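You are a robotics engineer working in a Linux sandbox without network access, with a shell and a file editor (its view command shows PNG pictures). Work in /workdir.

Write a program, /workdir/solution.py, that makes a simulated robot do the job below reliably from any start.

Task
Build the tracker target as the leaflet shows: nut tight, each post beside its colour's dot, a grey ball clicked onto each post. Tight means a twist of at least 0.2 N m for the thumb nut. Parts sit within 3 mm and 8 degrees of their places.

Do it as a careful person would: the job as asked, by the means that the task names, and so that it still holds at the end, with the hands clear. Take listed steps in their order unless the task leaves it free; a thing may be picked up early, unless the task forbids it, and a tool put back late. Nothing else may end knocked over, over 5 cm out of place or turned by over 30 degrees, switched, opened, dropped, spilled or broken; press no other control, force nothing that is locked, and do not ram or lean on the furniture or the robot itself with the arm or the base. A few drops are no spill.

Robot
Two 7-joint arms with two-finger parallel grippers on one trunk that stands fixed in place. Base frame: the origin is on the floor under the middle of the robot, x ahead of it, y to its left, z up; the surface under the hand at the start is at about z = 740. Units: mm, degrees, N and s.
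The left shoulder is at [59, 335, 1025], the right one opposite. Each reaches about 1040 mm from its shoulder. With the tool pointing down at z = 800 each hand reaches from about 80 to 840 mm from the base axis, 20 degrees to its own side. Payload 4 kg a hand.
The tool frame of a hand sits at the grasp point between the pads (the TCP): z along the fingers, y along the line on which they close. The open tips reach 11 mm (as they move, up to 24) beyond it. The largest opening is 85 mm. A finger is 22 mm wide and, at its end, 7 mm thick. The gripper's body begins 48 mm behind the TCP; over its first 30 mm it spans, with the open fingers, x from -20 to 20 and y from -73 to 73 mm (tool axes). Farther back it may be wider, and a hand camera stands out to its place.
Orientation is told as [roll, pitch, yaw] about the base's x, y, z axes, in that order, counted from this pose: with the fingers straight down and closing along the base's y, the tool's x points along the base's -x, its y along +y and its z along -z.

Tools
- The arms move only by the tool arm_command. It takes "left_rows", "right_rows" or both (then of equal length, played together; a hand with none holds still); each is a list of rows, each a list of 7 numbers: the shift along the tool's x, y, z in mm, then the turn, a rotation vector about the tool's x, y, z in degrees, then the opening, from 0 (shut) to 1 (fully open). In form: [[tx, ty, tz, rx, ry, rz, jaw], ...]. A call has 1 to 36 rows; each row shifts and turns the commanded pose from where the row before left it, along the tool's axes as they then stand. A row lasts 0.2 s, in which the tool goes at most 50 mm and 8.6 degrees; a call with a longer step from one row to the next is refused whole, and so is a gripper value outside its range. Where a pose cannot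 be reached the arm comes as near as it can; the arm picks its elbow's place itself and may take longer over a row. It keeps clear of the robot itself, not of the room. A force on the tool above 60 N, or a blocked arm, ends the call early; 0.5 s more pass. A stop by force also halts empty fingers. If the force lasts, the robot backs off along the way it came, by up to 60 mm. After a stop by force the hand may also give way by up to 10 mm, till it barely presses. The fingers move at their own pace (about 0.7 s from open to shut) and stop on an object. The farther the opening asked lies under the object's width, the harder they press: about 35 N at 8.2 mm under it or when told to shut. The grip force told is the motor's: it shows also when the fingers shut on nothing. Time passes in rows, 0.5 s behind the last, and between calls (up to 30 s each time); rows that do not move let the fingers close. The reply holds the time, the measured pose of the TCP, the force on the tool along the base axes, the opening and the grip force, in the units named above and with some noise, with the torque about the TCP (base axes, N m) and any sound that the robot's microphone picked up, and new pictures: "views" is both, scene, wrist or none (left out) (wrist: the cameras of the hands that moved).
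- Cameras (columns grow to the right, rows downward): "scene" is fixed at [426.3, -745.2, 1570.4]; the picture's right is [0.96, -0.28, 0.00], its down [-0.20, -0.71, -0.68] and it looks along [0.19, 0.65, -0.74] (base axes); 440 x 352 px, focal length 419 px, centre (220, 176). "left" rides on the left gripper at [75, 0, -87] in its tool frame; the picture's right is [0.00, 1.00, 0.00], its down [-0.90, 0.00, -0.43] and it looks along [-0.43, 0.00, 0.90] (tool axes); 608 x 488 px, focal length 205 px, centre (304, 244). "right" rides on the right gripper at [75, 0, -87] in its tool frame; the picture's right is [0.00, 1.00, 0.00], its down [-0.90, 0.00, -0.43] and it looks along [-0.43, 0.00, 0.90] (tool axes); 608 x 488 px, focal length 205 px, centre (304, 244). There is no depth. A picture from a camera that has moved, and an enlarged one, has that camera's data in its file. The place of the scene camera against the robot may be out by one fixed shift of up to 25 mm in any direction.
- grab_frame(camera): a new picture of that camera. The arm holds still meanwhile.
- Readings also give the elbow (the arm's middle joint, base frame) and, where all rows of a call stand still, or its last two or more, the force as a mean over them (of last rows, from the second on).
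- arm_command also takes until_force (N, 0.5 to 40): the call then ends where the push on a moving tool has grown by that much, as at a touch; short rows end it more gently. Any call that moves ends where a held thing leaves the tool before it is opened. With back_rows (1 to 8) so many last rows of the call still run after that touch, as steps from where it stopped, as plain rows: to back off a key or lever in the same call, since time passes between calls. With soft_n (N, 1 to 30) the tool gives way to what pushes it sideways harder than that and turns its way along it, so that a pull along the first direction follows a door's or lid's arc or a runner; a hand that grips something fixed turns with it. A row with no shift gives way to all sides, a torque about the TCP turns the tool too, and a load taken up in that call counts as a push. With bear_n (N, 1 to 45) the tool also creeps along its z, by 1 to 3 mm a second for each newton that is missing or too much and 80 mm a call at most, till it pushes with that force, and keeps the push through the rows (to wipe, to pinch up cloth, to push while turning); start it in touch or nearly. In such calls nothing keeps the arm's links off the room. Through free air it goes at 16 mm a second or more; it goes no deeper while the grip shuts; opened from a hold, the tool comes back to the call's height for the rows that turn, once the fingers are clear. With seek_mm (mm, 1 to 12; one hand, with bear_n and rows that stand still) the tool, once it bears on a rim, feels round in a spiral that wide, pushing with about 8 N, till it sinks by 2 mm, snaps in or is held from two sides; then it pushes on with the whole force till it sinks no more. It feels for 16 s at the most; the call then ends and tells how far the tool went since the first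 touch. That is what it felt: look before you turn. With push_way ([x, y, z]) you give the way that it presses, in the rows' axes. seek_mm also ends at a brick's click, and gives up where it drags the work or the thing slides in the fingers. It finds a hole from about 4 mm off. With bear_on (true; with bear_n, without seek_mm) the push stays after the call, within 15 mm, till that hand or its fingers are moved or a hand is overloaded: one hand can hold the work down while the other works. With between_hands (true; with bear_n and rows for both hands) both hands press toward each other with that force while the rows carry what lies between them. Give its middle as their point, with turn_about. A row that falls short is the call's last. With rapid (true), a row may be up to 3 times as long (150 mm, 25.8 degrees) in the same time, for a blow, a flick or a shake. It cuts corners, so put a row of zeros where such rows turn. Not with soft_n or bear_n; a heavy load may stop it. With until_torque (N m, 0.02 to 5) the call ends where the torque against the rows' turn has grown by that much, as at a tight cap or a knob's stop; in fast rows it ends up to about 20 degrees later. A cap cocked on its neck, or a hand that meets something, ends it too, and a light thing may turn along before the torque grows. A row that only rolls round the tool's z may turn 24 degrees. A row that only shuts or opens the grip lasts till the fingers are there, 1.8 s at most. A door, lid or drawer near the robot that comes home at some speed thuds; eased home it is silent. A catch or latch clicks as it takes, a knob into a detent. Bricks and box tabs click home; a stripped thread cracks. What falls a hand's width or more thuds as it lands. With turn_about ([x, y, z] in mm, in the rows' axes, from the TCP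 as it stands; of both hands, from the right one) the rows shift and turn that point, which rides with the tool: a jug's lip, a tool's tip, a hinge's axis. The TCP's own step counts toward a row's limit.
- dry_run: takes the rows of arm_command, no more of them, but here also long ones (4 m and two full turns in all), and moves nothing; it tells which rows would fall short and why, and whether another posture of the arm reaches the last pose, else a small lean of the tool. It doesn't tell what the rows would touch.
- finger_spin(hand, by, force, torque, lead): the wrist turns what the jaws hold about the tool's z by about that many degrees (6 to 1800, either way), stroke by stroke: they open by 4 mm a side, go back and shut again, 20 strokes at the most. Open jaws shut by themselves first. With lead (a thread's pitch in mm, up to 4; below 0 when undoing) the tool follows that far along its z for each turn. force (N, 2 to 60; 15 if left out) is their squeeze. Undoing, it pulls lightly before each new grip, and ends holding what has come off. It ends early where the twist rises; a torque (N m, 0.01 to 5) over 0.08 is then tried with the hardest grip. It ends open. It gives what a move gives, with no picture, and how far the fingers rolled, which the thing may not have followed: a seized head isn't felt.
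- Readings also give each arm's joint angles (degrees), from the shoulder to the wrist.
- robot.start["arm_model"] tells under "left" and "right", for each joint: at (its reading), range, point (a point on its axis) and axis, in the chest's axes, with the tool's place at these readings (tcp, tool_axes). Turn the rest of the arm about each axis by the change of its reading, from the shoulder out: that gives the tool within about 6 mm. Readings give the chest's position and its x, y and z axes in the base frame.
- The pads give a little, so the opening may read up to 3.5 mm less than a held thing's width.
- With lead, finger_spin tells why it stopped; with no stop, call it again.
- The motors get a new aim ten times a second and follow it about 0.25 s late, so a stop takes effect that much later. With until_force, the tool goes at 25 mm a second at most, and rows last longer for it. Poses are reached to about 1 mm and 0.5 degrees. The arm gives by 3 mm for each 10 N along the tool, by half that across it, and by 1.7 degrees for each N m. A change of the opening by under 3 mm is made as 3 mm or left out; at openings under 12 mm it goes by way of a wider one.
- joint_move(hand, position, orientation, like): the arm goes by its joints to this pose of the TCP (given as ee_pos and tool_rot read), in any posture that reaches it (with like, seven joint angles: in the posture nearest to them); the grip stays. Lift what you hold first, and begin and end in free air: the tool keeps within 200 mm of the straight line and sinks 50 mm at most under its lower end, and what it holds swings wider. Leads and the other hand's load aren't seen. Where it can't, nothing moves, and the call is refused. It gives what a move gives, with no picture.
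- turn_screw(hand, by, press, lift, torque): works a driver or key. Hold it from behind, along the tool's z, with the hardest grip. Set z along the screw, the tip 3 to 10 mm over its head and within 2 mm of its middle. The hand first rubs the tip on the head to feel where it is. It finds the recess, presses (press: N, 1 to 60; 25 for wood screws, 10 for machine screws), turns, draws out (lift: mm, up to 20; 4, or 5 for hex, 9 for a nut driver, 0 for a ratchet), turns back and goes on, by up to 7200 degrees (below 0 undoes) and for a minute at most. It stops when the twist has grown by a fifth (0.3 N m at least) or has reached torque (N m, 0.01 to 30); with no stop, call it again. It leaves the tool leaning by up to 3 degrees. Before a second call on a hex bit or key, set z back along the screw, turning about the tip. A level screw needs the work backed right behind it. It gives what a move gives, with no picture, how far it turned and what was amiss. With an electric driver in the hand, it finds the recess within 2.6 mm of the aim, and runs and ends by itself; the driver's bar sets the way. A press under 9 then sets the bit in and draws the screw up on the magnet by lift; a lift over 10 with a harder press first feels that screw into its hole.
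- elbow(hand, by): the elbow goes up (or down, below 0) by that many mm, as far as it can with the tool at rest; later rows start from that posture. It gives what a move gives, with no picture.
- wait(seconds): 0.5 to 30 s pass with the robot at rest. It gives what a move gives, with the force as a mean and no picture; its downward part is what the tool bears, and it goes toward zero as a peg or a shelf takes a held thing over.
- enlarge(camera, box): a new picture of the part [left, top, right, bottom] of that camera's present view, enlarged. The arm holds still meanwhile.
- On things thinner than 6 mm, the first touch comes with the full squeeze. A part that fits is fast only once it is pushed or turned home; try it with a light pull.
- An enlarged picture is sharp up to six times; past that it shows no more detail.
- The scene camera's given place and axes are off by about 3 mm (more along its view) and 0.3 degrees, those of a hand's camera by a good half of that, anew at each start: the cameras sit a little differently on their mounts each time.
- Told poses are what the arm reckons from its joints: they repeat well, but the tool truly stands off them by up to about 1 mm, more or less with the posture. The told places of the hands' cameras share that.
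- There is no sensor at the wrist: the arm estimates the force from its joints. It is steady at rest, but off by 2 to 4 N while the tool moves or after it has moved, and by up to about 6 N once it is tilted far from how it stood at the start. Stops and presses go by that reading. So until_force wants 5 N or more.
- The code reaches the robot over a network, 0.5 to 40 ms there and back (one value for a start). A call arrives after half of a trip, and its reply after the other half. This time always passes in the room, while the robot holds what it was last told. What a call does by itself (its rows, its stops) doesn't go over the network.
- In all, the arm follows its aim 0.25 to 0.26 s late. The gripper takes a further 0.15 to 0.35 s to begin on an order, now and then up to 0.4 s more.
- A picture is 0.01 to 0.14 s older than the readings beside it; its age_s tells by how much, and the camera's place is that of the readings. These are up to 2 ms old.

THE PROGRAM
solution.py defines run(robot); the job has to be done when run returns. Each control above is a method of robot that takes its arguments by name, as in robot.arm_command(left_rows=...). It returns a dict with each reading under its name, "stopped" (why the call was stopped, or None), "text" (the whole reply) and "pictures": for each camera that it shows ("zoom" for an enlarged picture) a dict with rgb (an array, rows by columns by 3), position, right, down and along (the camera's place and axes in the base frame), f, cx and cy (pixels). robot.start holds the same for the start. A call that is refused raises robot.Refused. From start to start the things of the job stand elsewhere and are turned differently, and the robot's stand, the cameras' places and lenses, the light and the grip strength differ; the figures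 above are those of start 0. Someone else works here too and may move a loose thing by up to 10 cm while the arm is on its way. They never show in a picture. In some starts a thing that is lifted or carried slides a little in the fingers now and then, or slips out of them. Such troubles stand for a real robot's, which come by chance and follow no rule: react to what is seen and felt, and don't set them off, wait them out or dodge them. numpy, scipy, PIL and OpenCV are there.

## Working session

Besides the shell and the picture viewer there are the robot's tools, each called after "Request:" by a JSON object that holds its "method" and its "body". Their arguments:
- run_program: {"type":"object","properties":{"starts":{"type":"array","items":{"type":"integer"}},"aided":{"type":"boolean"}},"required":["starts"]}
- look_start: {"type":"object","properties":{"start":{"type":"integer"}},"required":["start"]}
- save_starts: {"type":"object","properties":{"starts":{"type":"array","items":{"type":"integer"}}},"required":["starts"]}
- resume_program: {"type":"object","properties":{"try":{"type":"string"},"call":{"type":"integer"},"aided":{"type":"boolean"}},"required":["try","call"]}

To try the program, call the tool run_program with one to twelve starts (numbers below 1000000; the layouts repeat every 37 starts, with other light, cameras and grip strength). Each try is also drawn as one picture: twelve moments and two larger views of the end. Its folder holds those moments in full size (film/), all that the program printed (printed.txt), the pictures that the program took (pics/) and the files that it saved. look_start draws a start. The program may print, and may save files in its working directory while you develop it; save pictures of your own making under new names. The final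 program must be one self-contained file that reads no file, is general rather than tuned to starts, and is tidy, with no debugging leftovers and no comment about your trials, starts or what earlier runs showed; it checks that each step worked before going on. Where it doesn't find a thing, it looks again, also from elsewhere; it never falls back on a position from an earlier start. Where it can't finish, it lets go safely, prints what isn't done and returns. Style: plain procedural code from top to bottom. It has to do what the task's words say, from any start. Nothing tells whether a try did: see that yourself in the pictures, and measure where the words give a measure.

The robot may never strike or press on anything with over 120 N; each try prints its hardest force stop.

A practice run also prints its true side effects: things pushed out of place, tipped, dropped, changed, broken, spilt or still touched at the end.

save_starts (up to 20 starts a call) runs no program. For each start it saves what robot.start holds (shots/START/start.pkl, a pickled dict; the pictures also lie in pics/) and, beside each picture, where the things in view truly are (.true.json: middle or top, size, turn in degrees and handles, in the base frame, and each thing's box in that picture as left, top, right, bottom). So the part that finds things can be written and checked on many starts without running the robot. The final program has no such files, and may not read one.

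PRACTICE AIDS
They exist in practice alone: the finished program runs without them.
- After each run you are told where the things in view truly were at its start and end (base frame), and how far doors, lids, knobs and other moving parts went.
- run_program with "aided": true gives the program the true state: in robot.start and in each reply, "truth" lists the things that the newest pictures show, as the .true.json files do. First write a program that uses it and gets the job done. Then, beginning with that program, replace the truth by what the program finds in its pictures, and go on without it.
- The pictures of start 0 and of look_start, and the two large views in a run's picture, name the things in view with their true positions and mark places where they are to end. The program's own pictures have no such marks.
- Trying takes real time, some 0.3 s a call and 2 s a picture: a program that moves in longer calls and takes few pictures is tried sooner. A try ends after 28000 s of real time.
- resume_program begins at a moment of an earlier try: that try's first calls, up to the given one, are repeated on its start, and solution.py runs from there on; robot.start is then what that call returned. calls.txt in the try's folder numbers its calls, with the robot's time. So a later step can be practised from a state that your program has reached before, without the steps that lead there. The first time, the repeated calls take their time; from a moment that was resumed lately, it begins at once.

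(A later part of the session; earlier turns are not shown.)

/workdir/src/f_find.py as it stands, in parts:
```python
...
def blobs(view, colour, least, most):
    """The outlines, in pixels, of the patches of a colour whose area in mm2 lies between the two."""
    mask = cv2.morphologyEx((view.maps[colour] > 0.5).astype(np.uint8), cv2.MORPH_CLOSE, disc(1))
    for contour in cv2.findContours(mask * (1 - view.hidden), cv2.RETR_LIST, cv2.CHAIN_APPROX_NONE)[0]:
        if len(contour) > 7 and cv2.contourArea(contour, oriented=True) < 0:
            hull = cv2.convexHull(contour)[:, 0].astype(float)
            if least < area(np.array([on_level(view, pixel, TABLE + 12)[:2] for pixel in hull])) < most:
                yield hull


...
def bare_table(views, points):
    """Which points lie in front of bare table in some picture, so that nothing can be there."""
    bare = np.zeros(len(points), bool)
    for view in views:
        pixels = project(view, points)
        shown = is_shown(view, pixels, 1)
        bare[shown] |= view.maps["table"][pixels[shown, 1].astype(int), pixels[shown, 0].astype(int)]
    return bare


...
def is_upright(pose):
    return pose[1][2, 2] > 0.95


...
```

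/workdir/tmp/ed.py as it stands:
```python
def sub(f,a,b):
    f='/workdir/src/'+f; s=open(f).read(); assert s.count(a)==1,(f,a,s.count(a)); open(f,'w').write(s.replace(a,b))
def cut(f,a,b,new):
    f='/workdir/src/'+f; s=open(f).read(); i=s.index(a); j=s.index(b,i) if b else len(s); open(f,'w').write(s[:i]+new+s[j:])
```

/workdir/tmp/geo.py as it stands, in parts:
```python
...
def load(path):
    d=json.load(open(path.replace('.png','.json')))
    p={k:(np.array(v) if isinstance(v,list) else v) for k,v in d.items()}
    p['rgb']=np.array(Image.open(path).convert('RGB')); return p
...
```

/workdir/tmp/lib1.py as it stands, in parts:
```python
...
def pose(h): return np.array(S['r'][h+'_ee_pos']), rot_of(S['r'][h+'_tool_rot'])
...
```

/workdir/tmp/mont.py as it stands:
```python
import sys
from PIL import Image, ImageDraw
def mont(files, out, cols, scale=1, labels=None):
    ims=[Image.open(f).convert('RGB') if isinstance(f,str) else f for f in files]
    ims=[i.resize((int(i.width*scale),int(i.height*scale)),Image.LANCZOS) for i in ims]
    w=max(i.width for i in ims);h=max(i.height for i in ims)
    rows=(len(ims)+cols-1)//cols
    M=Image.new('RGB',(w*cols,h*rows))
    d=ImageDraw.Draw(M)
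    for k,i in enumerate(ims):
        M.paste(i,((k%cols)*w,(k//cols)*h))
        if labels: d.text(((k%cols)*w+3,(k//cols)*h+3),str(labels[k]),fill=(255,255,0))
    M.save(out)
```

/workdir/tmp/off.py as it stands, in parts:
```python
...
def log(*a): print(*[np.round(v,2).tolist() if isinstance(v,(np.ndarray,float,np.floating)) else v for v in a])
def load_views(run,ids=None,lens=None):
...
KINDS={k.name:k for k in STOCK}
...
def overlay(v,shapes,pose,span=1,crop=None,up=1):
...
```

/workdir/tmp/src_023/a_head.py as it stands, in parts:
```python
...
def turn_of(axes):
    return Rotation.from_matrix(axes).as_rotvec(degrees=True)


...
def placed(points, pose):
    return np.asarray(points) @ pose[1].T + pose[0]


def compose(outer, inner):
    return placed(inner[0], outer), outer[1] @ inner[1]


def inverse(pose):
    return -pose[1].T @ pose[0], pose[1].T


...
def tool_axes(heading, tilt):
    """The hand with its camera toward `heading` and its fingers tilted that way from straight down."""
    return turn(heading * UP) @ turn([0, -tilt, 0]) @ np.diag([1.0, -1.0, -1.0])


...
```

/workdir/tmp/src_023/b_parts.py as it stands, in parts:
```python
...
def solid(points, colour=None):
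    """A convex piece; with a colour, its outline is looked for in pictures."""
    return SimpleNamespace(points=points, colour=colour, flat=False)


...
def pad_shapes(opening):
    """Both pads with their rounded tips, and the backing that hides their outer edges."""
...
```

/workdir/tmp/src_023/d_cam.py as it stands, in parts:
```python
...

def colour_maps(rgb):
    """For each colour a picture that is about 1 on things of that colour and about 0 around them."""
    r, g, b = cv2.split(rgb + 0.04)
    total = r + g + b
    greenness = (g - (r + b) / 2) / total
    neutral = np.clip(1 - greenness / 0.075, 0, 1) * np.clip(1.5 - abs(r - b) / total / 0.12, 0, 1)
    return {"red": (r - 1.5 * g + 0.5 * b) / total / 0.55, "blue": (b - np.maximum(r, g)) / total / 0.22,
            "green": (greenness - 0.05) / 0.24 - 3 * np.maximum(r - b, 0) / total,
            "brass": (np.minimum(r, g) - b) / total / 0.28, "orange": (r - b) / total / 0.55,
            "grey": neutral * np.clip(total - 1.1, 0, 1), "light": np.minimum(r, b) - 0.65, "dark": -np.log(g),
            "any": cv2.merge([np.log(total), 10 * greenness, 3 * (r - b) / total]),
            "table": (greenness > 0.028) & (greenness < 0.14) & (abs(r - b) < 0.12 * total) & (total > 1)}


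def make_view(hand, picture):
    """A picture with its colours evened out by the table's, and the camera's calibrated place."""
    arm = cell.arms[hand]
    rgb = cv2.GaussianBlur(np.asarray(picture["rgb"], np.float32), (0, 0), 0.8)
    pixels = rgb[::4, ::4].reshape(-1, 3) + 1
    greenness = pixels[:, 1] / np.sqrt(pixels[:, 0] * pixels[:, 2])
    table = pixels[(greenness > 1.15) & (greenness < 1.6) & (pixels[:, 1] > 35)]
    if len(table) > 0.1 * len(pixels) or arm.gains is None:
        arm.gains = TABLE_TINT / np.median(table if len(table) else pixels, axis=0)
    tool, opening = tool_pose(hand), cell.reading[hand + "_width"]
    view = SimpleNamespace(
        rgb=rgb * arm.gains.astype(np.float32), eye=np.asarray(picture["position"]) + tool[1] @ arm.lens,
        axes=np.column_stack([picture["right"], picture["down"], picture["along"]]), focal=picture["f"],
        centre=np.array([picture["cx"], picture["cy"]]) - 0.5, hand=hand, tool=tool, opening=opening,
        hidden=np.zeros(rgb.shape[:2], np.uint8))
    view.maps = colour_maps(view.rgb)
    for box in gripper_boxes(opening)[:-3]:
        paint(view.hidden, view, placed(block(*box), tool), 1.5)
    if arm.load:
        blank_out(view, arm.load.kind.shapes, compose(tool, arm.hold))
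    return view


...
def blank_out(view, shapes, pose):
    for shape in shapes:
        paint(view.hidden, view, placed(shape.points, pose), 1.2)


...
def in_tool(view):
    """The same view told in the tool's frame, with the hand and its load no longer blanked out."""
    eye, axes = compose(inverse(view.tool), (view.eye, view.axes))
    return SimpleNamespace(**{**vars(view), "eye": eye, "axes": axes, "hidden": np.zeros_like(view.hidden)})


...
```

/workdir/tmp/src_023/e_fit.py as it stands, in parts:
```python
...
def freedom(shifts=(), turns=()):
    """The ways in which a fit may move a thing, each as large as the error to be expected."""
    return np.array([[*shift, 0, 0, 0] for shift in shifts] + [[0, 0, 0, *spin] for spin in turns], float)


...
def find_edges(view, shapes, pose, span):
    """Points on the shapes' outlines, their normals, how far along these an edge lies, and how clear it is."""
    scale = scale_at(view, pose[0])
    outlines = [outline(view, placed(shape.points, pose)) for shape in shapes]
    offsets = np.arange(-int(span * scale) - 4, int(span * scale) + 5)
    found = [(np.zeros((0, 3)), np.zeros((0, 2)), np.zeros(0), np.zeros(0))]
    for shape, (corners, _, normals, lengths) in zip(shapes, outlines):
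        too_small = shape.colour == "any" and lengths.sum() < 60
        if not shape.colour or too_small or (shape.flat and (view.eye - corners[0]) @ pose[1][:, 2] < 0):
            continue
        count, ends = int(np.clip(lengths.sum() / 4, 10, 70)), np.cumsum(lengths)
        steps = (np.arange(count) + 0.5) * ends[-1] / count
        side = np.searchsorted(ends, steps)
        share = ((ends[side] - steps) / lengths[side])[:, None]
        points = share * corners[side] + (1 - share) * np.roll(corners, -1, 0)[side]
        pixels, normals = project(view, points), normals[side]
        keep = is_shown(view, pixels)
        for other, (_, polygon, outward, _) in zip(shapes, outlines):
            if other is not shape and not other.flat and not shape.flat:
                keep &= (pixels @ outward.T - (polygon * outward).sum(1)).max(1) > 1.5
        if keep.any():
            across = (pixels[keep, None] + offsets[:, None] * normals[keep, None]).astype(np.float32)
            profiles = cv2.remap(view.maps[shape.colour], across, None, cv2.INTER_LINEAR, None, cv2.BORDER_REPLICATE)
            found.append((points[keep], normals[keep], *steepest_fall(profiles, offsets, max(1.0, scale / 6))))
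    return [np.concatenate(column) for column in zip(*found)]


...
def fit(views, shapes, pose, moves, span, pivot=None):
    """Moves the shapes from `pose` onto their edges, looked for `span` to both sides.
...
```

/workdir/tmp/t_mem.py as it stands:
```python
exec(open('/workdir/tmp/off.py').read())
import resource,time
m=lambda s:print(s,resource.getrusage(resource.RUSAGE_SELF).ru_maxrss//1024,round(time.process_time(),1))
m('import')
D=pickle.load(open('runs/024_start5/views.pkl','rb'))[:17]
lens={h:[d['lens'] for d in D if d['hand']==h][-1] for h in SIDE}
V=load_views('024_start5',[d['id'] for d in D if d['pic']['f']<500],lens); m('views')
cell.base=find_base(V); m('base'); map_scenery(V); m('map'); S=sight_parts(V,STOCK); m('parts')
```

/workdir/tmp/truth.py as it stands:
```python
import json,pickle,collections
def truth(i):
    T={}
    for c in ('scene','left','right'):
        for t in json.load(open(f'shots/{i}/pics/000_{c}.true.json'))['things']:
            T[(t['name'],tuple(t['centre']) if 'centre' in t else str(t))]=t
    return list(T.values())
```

View /workdir/tmp/a.png

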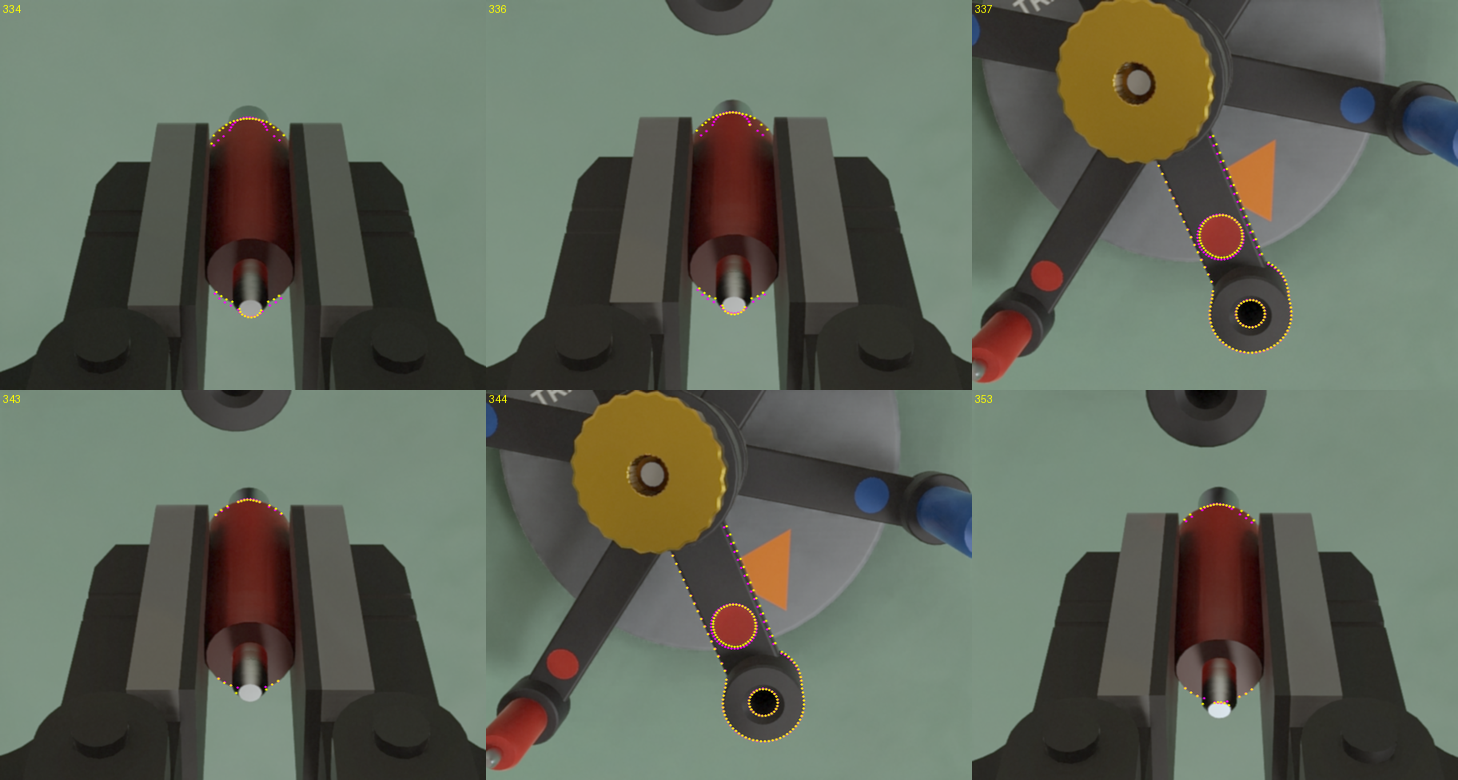

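```bash
cd /workdir; for r in 024_start5 024_start8 024_start16; do echo $r; grep "^load\|^RETRY\|^over\|^down" runs/$r/log.txt | sed -e 's/, / /g' | awk '/^load/{split($0,a,"|"); printf "%s|%s", a[1],a[2]; if(++n%2==0) ; printf "  "} /^over/{printf "%s ",$0} /^down/{print $0} /^RETRY/{print "   RETRY"}' | sed -e 's/load //g' | cut -c1-220 | head -42; done
```

```text
024_start5
47 short spacer 0.65 0.64 | [0.03 0.07 0.11] -0.07   49 short spacer 0.7 0.66 | [0.45 -0.16 0.47] 0.03   over [-0.24 0.1 96.26] down [1.05 0.76 0.35]
73 star 0.92 0.91 | [-0.54 -0.05 -1.22] 0.17   118 star 0.91 0.9 | [-0.01 -0.02 -1.43] -0.0   120 star 0.64 0.87 | [-0.83 0.1 -0.87] -0.86   over [0.35 0.17 75.31] down [0.45 -0.23 -1.29]
142 long spacer 0.74 0.72 | [-0.37 0.34 -1.0] -0.92   144 long spacer 0.76 0.75 | [-0.23 0.02 0.05] 0.0   over [0.04 -0.29 59.86] down [0.14 0.41 -1.04]
170 bar 0.94 0.93 | [0.18 0.29 -1.02] 0.34   172 bar 0.92 0.9 | [0.15 0.2 0.32] -0.16   over [0.01 -0.39 29.3] down [3.22 -0.42 -13.9]
195 thumb nut 0.75 0.76 | [-0.27 -0.12 -0.74] -1.1   197 thumb nut 0.74 0.77 | [-0.13 -0.2 0.1] -0.07   over [-0.23 0.14 14.58] down [0.17 -0.36 5.18]
235 red post 0.73 0.86 | [-0.22 0.2 -0.75] -1.78   237 red post 0.71 0.24 | [-0.39 0.14 -0.38] -0.43   over [-0.3 -0.11 12.77] down [-0.46 -0.17 7.37]
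   RETRY
245 red post 0.7 0.19 | [0.14 -0.06 -0.43] 0.12   over [0.06 0.12 13.04] down [0.16 -0.08 7.24]
   RETRY
252 red post 0.69 0.26 | [-0.33 0.08 -0.31] -0.02   over [0.81 -0.74 12.93] down [0.87 -0.8 7.83]
   RETRY
263 red post 0.7 0.19 | [-0.45 0.14 -0.15] 0.25   over [-1.34 0.89 12.27] down [-1.74 0.59 -2.13]
287 blue post 0.74 0.59 | [-0.29 -0.03 -0.13] -1.38   289 blue post 0.78 0.81 | [0.36 -0.33 -0.17] -0.47   over [0.35 0.37 13.3] down [0.15 -0.03 -0.5]
310 blue post 0.82 0.88 | [-0.29 0.15 -0.08] -0.79   359 blue post 0.85 0.62 | [-0.46 0.65 0.07] 0.83   376 blue post 0.88 0.4 | [-0.36 0.32 0.41] 0.45   379 blue post 0.91 0.62 | [0.1 -0.42 0.23] -0.61   over [-0.67 -0.
397 green post 0.89 0.87 | [-0.62 -0.01 0.05] -0.28   399 green post 0.88 0.82 | [0.18 -0.34 0.1] -0.1   over [-0.04 0.32 13.06] down [0.05 -0.5 -0.12]
423 red post 0.72 0.61 | [0.42 -0.87 -0.98] -2.44   425 red post 0.7 0.64 | [-0.57 0.27 -0.31] -0.1   over [0.15 0.1 12.63] down [-0.65 -0.9 -1.47]
446 green post 0.88 0.79 | [-0.34 0.34 0.3] -0.34   448 green post 0.86 0.86 | [0.35 -0.84 0.09] 0.04   over [-0.05 -0.47 13.41] down [0.37 -0.84 0.02]
472 ball 0.94 0.93 | [-0.37 0.25 -0.6] 0.16   475 ball 0.94 0.94 | [0.73 0.08 0.29] 0.17   over [-0.18 0.13 8.69] down [0.07 0.2 0.69]
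494 ball 0.95 0.95 | [-0.29 0.19 -0.78] 0.01   496 ball 0.95 0.95 | [0.42 -0.32 0.25] 0.24   over [-0.21 0.18 8.97] down [0.59 0.53 0.57]
516 ball 0.88 0.88 | [0.11 0.41 0.06] 0.19   518 ball 0.88 0.1 | [1.43 0.07 0.58] 1.3   over [0.28 -0.08 7.59] down [0.98 0.89 1.8]
540 ball 0.92 0.92 | [-0.03 -0.11 -0.4] -0.14   542 ball 0.92 0.93 | [0.12 0.74 0.41] -0.36   over [0.21 -0.14 9.35] down [1.34 -0.43 1.44]
561 ball 0.92 0.92 | [-0.06 0.22 -0.53] 0.34   563 ball 0.94 0.94 | [0.48 -0.2 0.03] 0.07   over [0.18 -0.08 9.1] down [0.98 0.22 0.6]
584 ball 0.94 0.94 | [0.02 0.05 -0.48] -0.01   586 ball 0.89 0.86 | [0.46 0.07 0.52] 0.37   over [-0.17 0.05 8.84] down [0.16 0.2 1.04]
024_start8
87 short spacer 0.55 0.48 | [0.2 0.19 -1.3] -0.4   89 short spacer 0.61 0.56 | [-0.35 0.13 1.11] 0.34   over [-0.04 0.05 96.8] down [0.2 0.71 -0.53]
109 star 0.68 0.67 | [-0.39 0.07 -0.92] 0.22   112 star 0.67 0.67 | [0.14 0.12 -0.03] -0.07   over [-0.16 -0.16 75.66] down [0.44 -0.46 -0.84]
134 long spacer 0.44 0.26 | [0.08 -0.28 -0.41] -0.52   136 long spacer 0.52 0.52 | [0.36 0.09 -0.22] -0.03   over [-0.08 0.25 60.4] down [0.42 -0.74 -0.68]
158 bar 0.93 0.91 | [-0.97 -0.17 -0.86] 0.29   160 bar 0.9 0.89 | [-0.5 -0.47 -0.01] -0.03   over [0.31 0.09 30.43] down [0.19 0.32 -0.77]
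179 thumb nut 0.71 0.7 | [-0.32 0.11 -1.35] -1.17   181 thumb nut 0.72 0.77 | [-0.13 -0.21 0.27] 0.05   over [-0.34 0.46 14.11] down [-0.31 -0.32 4.71]
222 red post 0.72 0.6 | [-0.8 0.4 -0.7] -2.14   224 red post 0.69 0.19 | [-0.49 0.22 -0.21] -0.09   over [0.01 0.09 12.8] down [-0.59 0.09 7.3]
   RETRY
231 red post 0.67 0.74 | [0.13 -0.13 -0.51] 0.27   over [-0.37 -0.06 12.69] down [-0.57 -0.26 6.99]
   RETRY
239 red post 0.69 0.75 | [-0.13 0.31 -0.44] 0.14   over [0.91 -0.47 13.14] down [1.15 -0.83 7.74]
   RETRY
247 red post 0.68 0.58 | [-0.41 0.37 -0.31] 0.24   over [-1.32 0.79 12.93] down [-1.85 1.37 -2.37]
270 blue post 0.86 0.89 | [-0.15 -0.02 -0.08] -0.6   272 blue post 0.88 0.9 | [-0.03 -0.02 0.43] -0.01   over [0.03 -0.04 12.96] down [-0.07 -0.04 0.06]
293 blue post 0.83 0.89 | [-0.08 -0.14 0.13] -0.56   295 blue post 0.83 0.9 | [0.03 -0.19 0.26] 0.07   over [0.12 -0.22 12.79] down [0.02 -0.12 0.09]
313 green post 0.91 0.82 | [-0.21 0.06 -0.1] -0.18   315 green post 0.85 0.82 | [-0.21 -0.1 0.14] 0.02   over [0.24 0.43 12.56] down [0.54 -0.17 0.06]
334 red post 0.63 0.51 | [-0.98 0.02 -0.45] -3.42   336 red post 0.66 0.25 | [-0.14 0.22 0.05] 0.05   over [-0.8 0.21 11.79] down [-1.0 0.41 7.89]
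   RETRY
343 red post 0.67 0.83 | [-0.23 0.06 -0.06] 0.13   over [0.24 -0.15 13.86] down [0.34 -0.15 13.36]
   RETRY
353 red post 0.8 0.79 | [0.14 -0.05 0.73] 1.72   over [1.83 -0.92 13.72] down [1.91 -0.96 13.46]
   RETRY
364 red post 0.8 0.81 | [0.2 0.14 0.21] 0.04   over [-0.58 0.6 14.55] down [-0.4 0.56 14.48]
   RETRY
375 red post 0.62 0.59 | [-0.6 -0.3 0.85] 3.09   430 red post 0.84 0.79 | [-0.6 0.64 -0.98] 2.62   451 red post 0.86 0.81 | [-0.28 -0.34 -0.36] 1.31   453 red post 0.89 0.48 | [-0.18 -0.66 -0.17] -0.03   over [-0.37 0.03
475 green post 0.77 0.75 | [-0.13 -0.86 -0.05] -0.09   477 green post 0.8 0.77 | [-0.06 0.27 0.24] 0.11   over [-0.33 -0.51 13.01] down [0.07 -0.21 0.11]
501 ball 0.95 0.95 | [-1.01 -0.14 -0.93] -0.11   503 ball 0.95 0.95 | [-0.05 0.31 -0.19] 0.16   over [0.49 0.05 8.68] down [0.34 0.53 0.28]
523 ball 0.93 0.93 | [0.08 0.14 -0.93] 0.15   525 ball 0.93 0.93 | [0.02 0.15 0.16] 0.2   over [-0.11 -0.09 8.4] down [0.22 0.24 0.51]
544 ball 0.87 0.86 | [-0.64 -0.32 -0.78] 0.15   547 ball 0.9 0.84 | [-0.13 1.01 0.19] 0.33   over [-0.02 -0.0 9.51] down [1.17 0.62 0.61]
569 ball 0.94 0.94 | [-0.36 -0.27 -0.89] 0.06   571 ball 0.94 0.94 | [0.22 0.47 -0.07] 0.33   over [-0.08 0.49 8.94] down [0.32 0.49 0.14]
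590 ball 0.9 0.87 | [0.11 -0.07 -0.66] 0.28   592 ball 0.94 0.94 | [0.33 0.36 -0.28] 0.08   over [0.35 -0.01 8.56] down [0.75 0.39 0.16]
611 ball 0.94 0.94 | [-0.23 -0.31 -0.85] 0.1   613 ball 0.77 0.38 | [0.2 0.45 0.36] 0.22   over [-0.1 0.11 9.12] down [0.5 0.21 0.52]
024_start16
53 short spacer 0.35 0.22 | [0.18 0.47 -1.99] 0.14   55 short spacer 0.55 0.45 | [-0.49 -0.13 2.43] 0.15   over [0.04 -0.28 96.2] down [-0.6 -0.46 0.23]
73 star 0.32 0.79 | [0.81 -0.93 0.62] -1.62   75 star 0.79 0.78 | [-0.25 -0.27 0.05] 0.03   over [0.06 -0.54 76.2] down [0.06 -0.84 -0.1]
99 long spacer 0.59 0.52 | [0.11 0.64 0.85] -2.4   101 long spacer 0.61 0.53 | [0.4 0.24 0.06] 0.01   over [0.18 -0.2 60.0] down [-0.17 0.05 1.3]
121 bar 0.9 0.89 | [0.5 0.21 -1.0] 0.67   123 bar 0.9 0.9 | [0.41 0.85 0.57] 0.28   over [0.18 -0.1 29.88] down [-0.02 0.1 -0.32]
141 thumb nut 0.74 0.74 | [-0.3 0.0 -0.79] -1.04   143 thumb nut 0.75 0.79 | [0.32 0.38 0.18] 0.39   over [-0.04 -0.11 13.99] down [-0.08 -0.53 5.19]
180 red post 0.72 0.69 | [-0.83 -0.06 -0.45] -1.5   182 red post 0.71 0.78 | [-0.09 0.06 -0.64] -0.23   over [0.33 0.03 12.91] down [0.27 -0.05 8.01]
   RETRY
189 red post 0.7 0.81 | [-0.15 0.05 -0.59] 0.17   over [0.34 -0.12 13.52] down [-0.36 -0.12 7.12]
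   RETRY
196 red post 0.7 0.81 | [-0.62 0.18 -0.33] 0.09   over [1.43 -0.1 12.29] down [1.92 -0.31 8.19]
   RETRY
206 red post 0.68 0.78 | [-0.29 0.21 -0.47] 0.16   over [-1.33 0.39 12.42] down [-2.1 0.61 -2.28]
225 blue post 0.69 0.72 | [1.02 1.03 -1.29] -3.33   227 blue post 0.67 0.89 | [-0.03 -0.13 0.03] -1.0   over [0.23 0.3 12.38] down [0.33 -0.0 3.38]
247 blue post 0.8 0.89 | [0.29 0.07 -0.0] -0.34   249 blue post 0.81 0.88 | [-0.27 0.26 0.42] -0.02   over [-0.62 0.39 12.23] down [-0.52 0.29 0.43]
270 green post 0.93 0.93 | [-0.26 0.05 0.13] -0.14   272 green post 0.93 0.93 | [-0.06 -0.15 0.51] 0.11   over [0.21 0.06 13.15] down [-0.01 0.23 0.55]
291 red post 0.89 0.37 | [-0.2 0.27 -0.49] 0.41   307 red post 0.9 0.19 | [-0.71 -0.04 0.6] 0.97   309 red post 0.86 0.21 | [0.71 0.0 0.37] -1.6   364 red post 0.89 0.17 | [-0.51 0.11 0.42] 1.0   366 red post 0.84 0.44 |
439 green post 0.8 0.82 | [0.14 -0.41 -0.15] -0.24   441 green post 0.7 0.85 | [0.17 0.71 0.38] 0.62   495 green post 0.9 0.92 | [-0.09 -0.08 -0.04] -0.06   497 green post 0.75 0.89 | [0.22 0.14 0.24] 0.31   550 green po
```

```bash
cd /workdir; python - <<'EOF'
import sys; sys.path.insert(0,'tmp')
from ed import *
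cut('d_cam.py','def colour_maps(rgb):','def make_view(','''def shade(rgb, colour):
    """A measure that is about 1 on things of that colour and about 0 around them; "any" gives three of them."""
    r, g, b = np.moveaxis(rgb + 0.04, -1, 0)
    total = r + g + b
    greenness, warmth = (g - (r + b) / 2) / total, (r - b) / total
    return {
        "red": lambda: (r - 1.5 * g + 0.5 * b) / total / 0.55,
        "blue": lambda: (b - np.maximum(r, g)) / total / 0.22,
        "green": lambda: (greenness - 0.05) / 0.24 - 3 * np.maximum(warmth, 0),
        "brass": lambda: (np.minimum(r, g) - b) / total / 0.28,
        "orange": lambda: warmth / 0.55,
        "grey": lambda: np.clip([1 - greenness / 0.075, 1.5 - abs(warmth) / 0.12, total - 1.1], 0, 1).prod(0),
        "light": lambda: np.minimum(r, b) - 0.65,
        "dark": lambda: -np.log(g),
        "table": lambda: (greenness > 0.028) & (greenness < 0.14) & (abs(warmth) < 0.12) & (total > 1),
        "any": lambda: np.stack([np.log(total), 10 * greenness, 3 * warmth], -1),
    }[colour]()


''')
sub('d_cam.py','    view.maps = colour_maps(view.rgb)\n','')
sub('e_fit.py','profiles = cv2.remap(view.maps[shape.colour], across, None, cv2.INTER_LINEAR, None, cv2.BORDER_REPLICATE)','profiles = shade(cv2.remap(view.rgb, across, None, cv2.INTER_LINEAR, None, cv2.BORDER_REPLICATE), shape.colour)')
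sub('f_find.py','(view.maps[colour] > 0.5)','(shade(view.rgb, colour) > 0.5)')
sub('f_find.py','view.maps["table"][pixels[shown, 1].astype(int), pixels[shown, 0].astype(int)]','shade(view.rgb[pixels[shown, 1].astype(int), pixels[shown, 0].astype(int)], "table")')
EOF
grep -n "maps" src/* tmp/off.py; python tmp/t_mem.py
cat > tmp/t_hold.py <<'EOF'
exec(open('/workdir/tmp/off.py').read())
import re
def cases(runs):
    out=[]
    for run in runs:
        F={f['id']:f for f in pickle.load(open(f'runs/{run}/fits.pkl','rb'))}; hold=None; items=[]
        for l in open(f'runs/{run}/log.txt'):
            if l.startswith('close'):
                m=re.match(r'close (\d+) (.*?) \[',l); kind=KINDS[m[2]]; pose=F[int(m[1])]['pose']; hold=None; n=0
            m=re.match(r' +(\d+) arm_c . \S+ (\[.*?\]) (\S+) (\S+) F \[.*?\] w (\S+) (\S+)',l)
            if m and float(m[6])>15 and hold is None and float(m[5])>5:
                tool=(np.array(eval(m[2])),tool_axes(float(m[3]),float(m[4]))); hold=compose(inverse(tool),pose); hold[0][1]-=placed([0,0,kind.grip],hold)[1]
            if l.startswith('RETRY'): n=9
            if l.startswith('load'):
                if n<2: items.append((int(l.split()[1]),kind,hold,n,is_upright(pose)))
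                n+=1
        V={v.id:v for v in load_views(run,[i[0] for i in items])}
        for i,kind,hold,n,up in items:
            v=in_tool(V[i]); v.rgb=v.rgb.astype(np.float16); del v.raw
            out.append(dict(run=run,id=i,kind=kind.name,hold=hold,n=n,up=up,view=v))
    return out
if __name__=='__main__':
    C=cases(['014_start0','014_start2','014_start16','024_start5','024_start8','024_start11','024_start16'])
    pickle.dump(C,open('tmp/holds.pkl','wb')); print(len(C))
EOF
python tmp/t_hold.py
```

```text
src/f_find.py:3:MAP_CORNER, MAP_SIZE = np.array([200, -800]), np.array([1000, 1600])     # height maps, 1 mm to a cell
import 95 0.8
views 166 1.2
base 0.88
base 173 3.6
map 177 4.0
parts 187 14.5
227
```

```bash
cd /workdir; cat > tmp/t_hold2.py <<'EOF'
exec(open('/workdir/tmp/off.py').read())
C=pickle.load(open('tmp/holds.pkl','rb'))
def prep(c):
    v=SimpleNamespace(**vars(c['view'])); v.rgb=v.rgb.astype(np.float32); v.hidden=v.hidden.copy()
    blank_out(v, pad_shapes(v.opening)[::2], (np.zeros(3), np.eye(3))); return v
def shapes_of(kind,var):
    if var=='any': return [s if s.flat else solid(s.points,'any') for s in kind.shapes]
    sh=list(kind.shapes)
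    if kind.family=='spacer': sh[0]=solid(sh[0].points,'any')
    if kind.family=='post': sh[1]=solid(sh[1].points)
    return sh
def trial(var,mode):
    R={}
    for c in C:
        if not c['up']: continue
        kind=KINDS[c['kind']]; v=prep(c); hold=c['hold']; up=hold[1][:,2]; side=np.array([0,1.,0]); ahead=np.cross(up,side); ahead*=np.sign(ahead[0])
        sh=[1*ahead,.7*side]+([1*up] if 'z' in mode else []); tu=([1.5*side] if 't' in mode else [])+([1.5*up] if kind.family=='frame' else [])
        grip=placed([0,0,kind.grip],hold)
        r=fit([v],shapes_of(kind,var),hold,freedom(sh,tu),2.5,grip)
        d=placed([0,0,kind.grip],r.pose)-grip; f=r.pose[0]-hold[0]
        R.setdefault(kind.name,[]).append([d@ahead,d@side,d@up,turn_of(r.pose[1]@hold[1].T)[1],f@ahead,r.share,r.hits])
    print(var,mode)
    for k,a in R.items():
        a=np.array(a); print(f'  {k:13s}{len(a):3d}',' '.join(f'{n}={m:5.2f}±{s:.2f}' for n,m,s in zip(('ahead','side','up','tilt','foot','share'),a.mean(0),a.std(0)) if s>0.005 and n!='side'),f'min {a[:,5].min():.2f} hits {a[:,6].mean():.0f}')
if __name__=='__main__':
  for var in ('any','own'):
    for mode in ('','z','zt'): trial(var,mode)
EOF
python tmp/t_hold2.py
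```

```text
any 
  short spacer  14 ahead= 0.07±0.24 foot= 0.07±0.24 share= 0.58±0.11 min 0.36 hits 90
  star          16 ahead= 0.07±0.53 foot= 0.07±0.53 share= 0.60±0.23 min 0.19 hits 229
  long spacer   12 ahead= 0.05±0.36 foot= 0.05±0.36 share= 0.54±0.25 min 0.00 hits 81
  bar           12 ahead= 0.34±0.78 foot= 0.34±0.78 share= 0.67±0.32 min 0.06 hits 158
  thumb nut     14 ahead= 0.33±0.28 foot= 0.33±0.28 share= 0.62±0.20 min 0.13 hits 52
  red post      20 ahead=-0.05±0.29 foot=-0.05±0.29 share= 0.76±0.14 min 0.35 hits 30
  blue post     23 ahead=-0.16±0.68 foot=-0.16±0.68 share= 0.67±0.26 min 0.05 hits 27
  green post    46 ahead=-0.18±0.79 foot=-0.18±0.79 share= 0.42±0.38 min 0.00 hits 16
  ball          46 ahead= 0.28±0.28 foot= 0.28±0.28 share= 0.91±0.04 min 0.74 hits 46
any z
  short spacer  14 ahead= 0.10±0.22 up=-0.14±0.77 foot= 0.10±0.22 share= 0.58±0.11 min 0.35 hits 90
  star          16 ahead=-0.12±0.51 up=-0.71±0.50 foot=-0.12±0.51 share= 0.63±0.25 min 0.19 hits 241
  long spacer   12 ahead= 0.01±0.26 up=-0.08±0.44 foot= 0.01±0.26 share= 0.54±0.25 min 0.00 hits 81
  bar           12 ahead= 0.37±0.91 up=-0.56±0.61 foot= 0.37±0.91 share= 0.74±0.31 min 0.05 hits 175
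  thumb nut     14 ahead= 0.16±0.27 up=-0.30±0.47 foot= 0.16±0.27 share= 0.63±0.19 min 0.20 hits 53
  red post      20 ahead=-0.53±0.37 up=-0.67±0.61 foot=-0.53±0.37 share= 0.79±0.14 min 0.37 hits 31
  blue post     23 ahead=-0.33±0.53 up=-0.27±0.57 foot=-0.33±0.53 share= 0.69±0.27 min 0.05 hits 27
  green post    46 ahead=-0.12±0.60 up=-0.09±0.54 foot=-0.12±0.60 share= 0.42±0.39 min 0.00 hits 16
  ball          46 ahead= 0.26±0.42 up= 0.03±0.66 foot= 0.26±0.42 share= 0.92±0.04 min 0.78 hits 46
any zt
  short spacer  14 ahead= 0.10±0.23 up=-0.13±0.76 tilt= 0.08±0.18 foot= 0.12±0.23 share= 0.58±0.11 min 0.35 hits 90
  star          16 ahead=-0.06±0.53 up=-0.72±0.60 tilt=-0.47±0.77 foot=-0.18±0.53 share= 0.64±0.24 min 0.18 hits 245
  long spacer   12 ahead=-0.07±0.32 up=-0.19±0.54 tilt=-0.68±0.40 foot=-0.37±0.35 share= 0.57±0.26 min 0.00 hits 86
  bar           12 ahead= 0.32±0.91 up=-0.46±0.55 tilt= 0.31±0.27 foot= 0.40±0.93 share= 0.75±0.31 min 0.05 hits 175
  thumb nut     14 ahead= 0.03±0.24 up=-0.42±0.52 tilt=-0.32±1.07 foot=-0.03±0.34 share= 0.64±0.18 min 0.20 hits 54
  red post      20 ahead=-0.46±0.29 up=-0.16±0.31 tilt=-1.65±1.40 foot=-1.23±0.86 share= 0.70±0.13 min 0.32 hits 26
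  blue post     23 ahead=-0.08±0.51 up= 0.07±0.35 tilt=-0.53±0.54 foot=-0.51±0.68 share= 0.69±0.27 min 0.05 hits 27
  green post    46 ahead=-0.07±0.54 up= 0.06±0.40 tilt=-0.08±0.25 foot=-0.16±0.43 share= 0.43±0.39 min 0.00 hits 16
  ball          46 ahead= 0.19±0.36 up=-0.08±0.62 tilt= 0.21±0.31 foot= 0.24±0.41 share= 0.92±0.04 min 0.78 hits 47
own 
  short spacer  14 ahead= 0.07±0.24 foot= 0.07±0.24 share= 0.58±0.11 min 0.36 hits 90
  star          16 ahead= 0.26±0.45 foot= 0.26±0.45 share= 0.59±0.22 min 0.15 hits 226
  long spacer   12 ahead= 0.05±0.36 foot= 0.05±0.36 share= 0.54±0.25 min 0.00 hits 81
  bar           12 ahead= 0.47±0.92 foot= 0.47±0.92 share= 0.73±0.31 min 0.03 hits 171
  thumb nut     14 ahead= 0.30±0.38 foot= 0.30±0.38 share= 0.62±0.21 min 0.11 hits 53
  red post      20 ahead= 0.09±0.39 foot= 0.09±0.39 share= 0.76±0.19 min 0.16 hits 20
  blue post     23 ahead=-0.20±0.72 foot=-0.20±0.72 share= 0.67±0.28 min 0.00 hits 22
  green post    46 ahead=-0.12±0.61 foot=-0.12±0.61 share= 0.32±0.35 min 0.00 hits 12
  ball          46 ahead= 0.26±0.28 foot= 0.26±0.28 share= 0.65±0.11 min 0.20 hits 33
own z
  short spacer  14 ahead= 0.10±0.22 up=-0.14±0.77 foot= 0.10±0.22 share= 0.58±0.11 min 0.35 hits 90
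  star          16 ahead= 0.17±0.56 up=-0.61±0.52 foot= 0.17±0.56 share= 0.62±0.24 min 0.14 hits 240
  long spacer   12 ahead= 0.01±0.26 up=-0.08±0.44 foot= 0.01±0.26 share= 0.54±0.25 min 0.00 hits 81
  bar           12 ahead= 0.37±0.95 up=-0.40±0.59 foot= 0.37±0.95 share= 0.75±0.32 min 0.01 hits 176
  thumb nut     14 ahead= 0.20±0.28 up=-0.11±0.43 foot= 0.20±0.28 share= 0.62±0.21 min 0.10 hits 53
  red post      20 ahead=-0.26±0.39 up=-0.49±0.43 foot=-0.26±0.39 share= 0.77±0.20 min 0.14 hits 20
  blue post     23 ahead=-0.35±0.42 up=-0.28±0.61 foot=-0.35±0.42 share= 0.69±0.29 min 0.00 hits 22
  green post    46 ahead=-0.17±0.53 up=-0.05±0.56 foot=-0.17±0.53 share= 0.33±0.36 min 0.00 hits 12
  ball          46 ahead= 0.37±0.38 up= 0.26±0.62 foot= 0.37±0.38 share= 0.66±0.11 min 0.20 hits 33
own zt
  short spacer  14 ahead= 0.10±0.23 up=-0.13±0.76 tilt= 0.08±0.18 foot= 0.12±0.23 share= 0.58±0.11 min 0.35 hits 90
  star          16 ahead=-0.07±0.39 up=-0.66±0.43 tilt=-0.22±0.44 foot=-0.13±0.38 share= 0.64±0.22 min 0.14 hits 247
  long spacer   12 ahead=-0.07±0.32 up=-0.19±0.54 tilt=-0.68±0.40 foot=-0.37±0.35 share= 0.57±0.26 min 0.00 hits 86
  bar           12 ahead= 0.33±0.95 up=-0.34±0.52 tilt= 0.27±0.24 foot= 0.40±0.96 share= 0.75±0.32 min 0.01 hits 176
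  thumb nut     14 ahead= 0.07±0.32 up=-0.29±0.47 tilt=-0.40±1.34 foot=-0.01±0.43 share= 0.64±0.20 min 0.10 hits 54
  red post      20 ahead=-0.20±0.29 up=-0.33±0.25 tilt=-0.17±0.25 foot=-0.28±0.31 share= 0.78±0.19 min 0.17 hits 20
  blue post     23 ahead=-0.10±0.48 up=-0.02±0.42 tilt=-0.28±0.56 foot=-0.33±0.30 share= 0.70±0.29 min 0.00 hits 22
  green post    46 ahead=-0.10±0.44 up= 0.06±0.35 tilt=-0.00±0.28 foot=-0.11±0.36 share= 0.34±0.36 min 0.00 hits 13
  ball          46 ahead= 0.26±0.25 up= 0.11±0.46 tilt= 0.23±0.51 foot= 0.32±0.30 share= 0.66±0.12 min 0.19 hits 33
```

```bash
cd /workdir; cat > tmp/t.py <<'EOF'
exec(open('/workdir/tmp/t_hold2.py').read().replace("__main__","x"))
ims=[];lab=[]
for c in C:
    if not c['up']: continue
    kind=KINDS[c['kind']]; v=prep(c); hold=c['hold']; sh=shapes_of(kind,'own' if kind.family=='post' else 'any')
    r=fit([v],sh,hold,freedom(np.diag([1,.7,1])),2.5)
    if r.share<.45:
        print(c['run'][2:],c['id'],c['kind'],c['n'],round(r.share,2),end='; ')
        if c['n']==0 and len(ims)<12: ims.append(overlay(v,sh,hold,1)); lab.append(c['run'][4:]+' '+str(c['id']))
mont(ims,'tmp/a.png',4,.6,lab)
EOF
python tmp/t.py
```

```text
4_start2 115 star 0 0.31; 4_start2 117 star 1 0.38; 4_start2 206 bar 0 0.28; 4_start2 209 bar 1 0.22; 4_start16 50 short spacer 0 0.4; 4_start16 71 star 0 0.19; 4_start16 73 star 1 0.19; 4_start5 120 star 1 0.23; 4_start16 53 short spacer 0 0.35; 4_start16 73 star 0 0.19; 4_start16 75 star 1 0.22; 4_start16 99 long spacer 0 0.07; 4_start16 101 long spacer 1 0.0; 4_start16 121 bar 0 0.04; 4_start16 123 bar 1 0.07; 4_start16 141 thumb nut 0 0.27; 4_start16 143 thumb nut 1 0.2; 4_start16 180 red post 0 0.14; 4_start16 182 red post 1 0.24; 4_start16 225 blue post 0 0.25; 4_start16 227 blue post 1 0.0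; 4_start16 247 blue post 0 0.0; 4_start16 249 blue post 1 0.12; 4_start16 270 green post 0 0.0; 4_start16 272 green post 1 0.14; 4_start16 439 green post 0 0.0; 4_start16 441 green post 1 0.0; 4_start16 495 green post 0 0.0; 4_start16 497 green post 1 0.13; 4_start16 550 green post 0 0.0; 4_start16 552 green post 1 0.0; 4_start16 605 green post 0 0.01; 4_start16 607 green post 1 0.0; 4_start16 661 green post 0 0.02; 4_start16 663 green post 1 0.1; 4_start16 716 green post 0 0.0; 4_start16 718 green post 1 0.0; 4_start16 772 green post 0 0.02; 4_start16 774 green post 1 0.0; 4_start16 828 green post 0 0.0; 4_start16 830 green post 1 0.09; 4_start16 884 green post 0 0.01; 4_start16 886 green post 1 0.0; 4_start16 937 green post 0 0.0; 4_start16 939 green post 1 0.0; 4_start16 994 green post 0 0.02; 4_start16 996 green post 1 0.01; 4_start16 1050 green post 0 0.0; 4_start16 1052 green post 1 0.11; 
```

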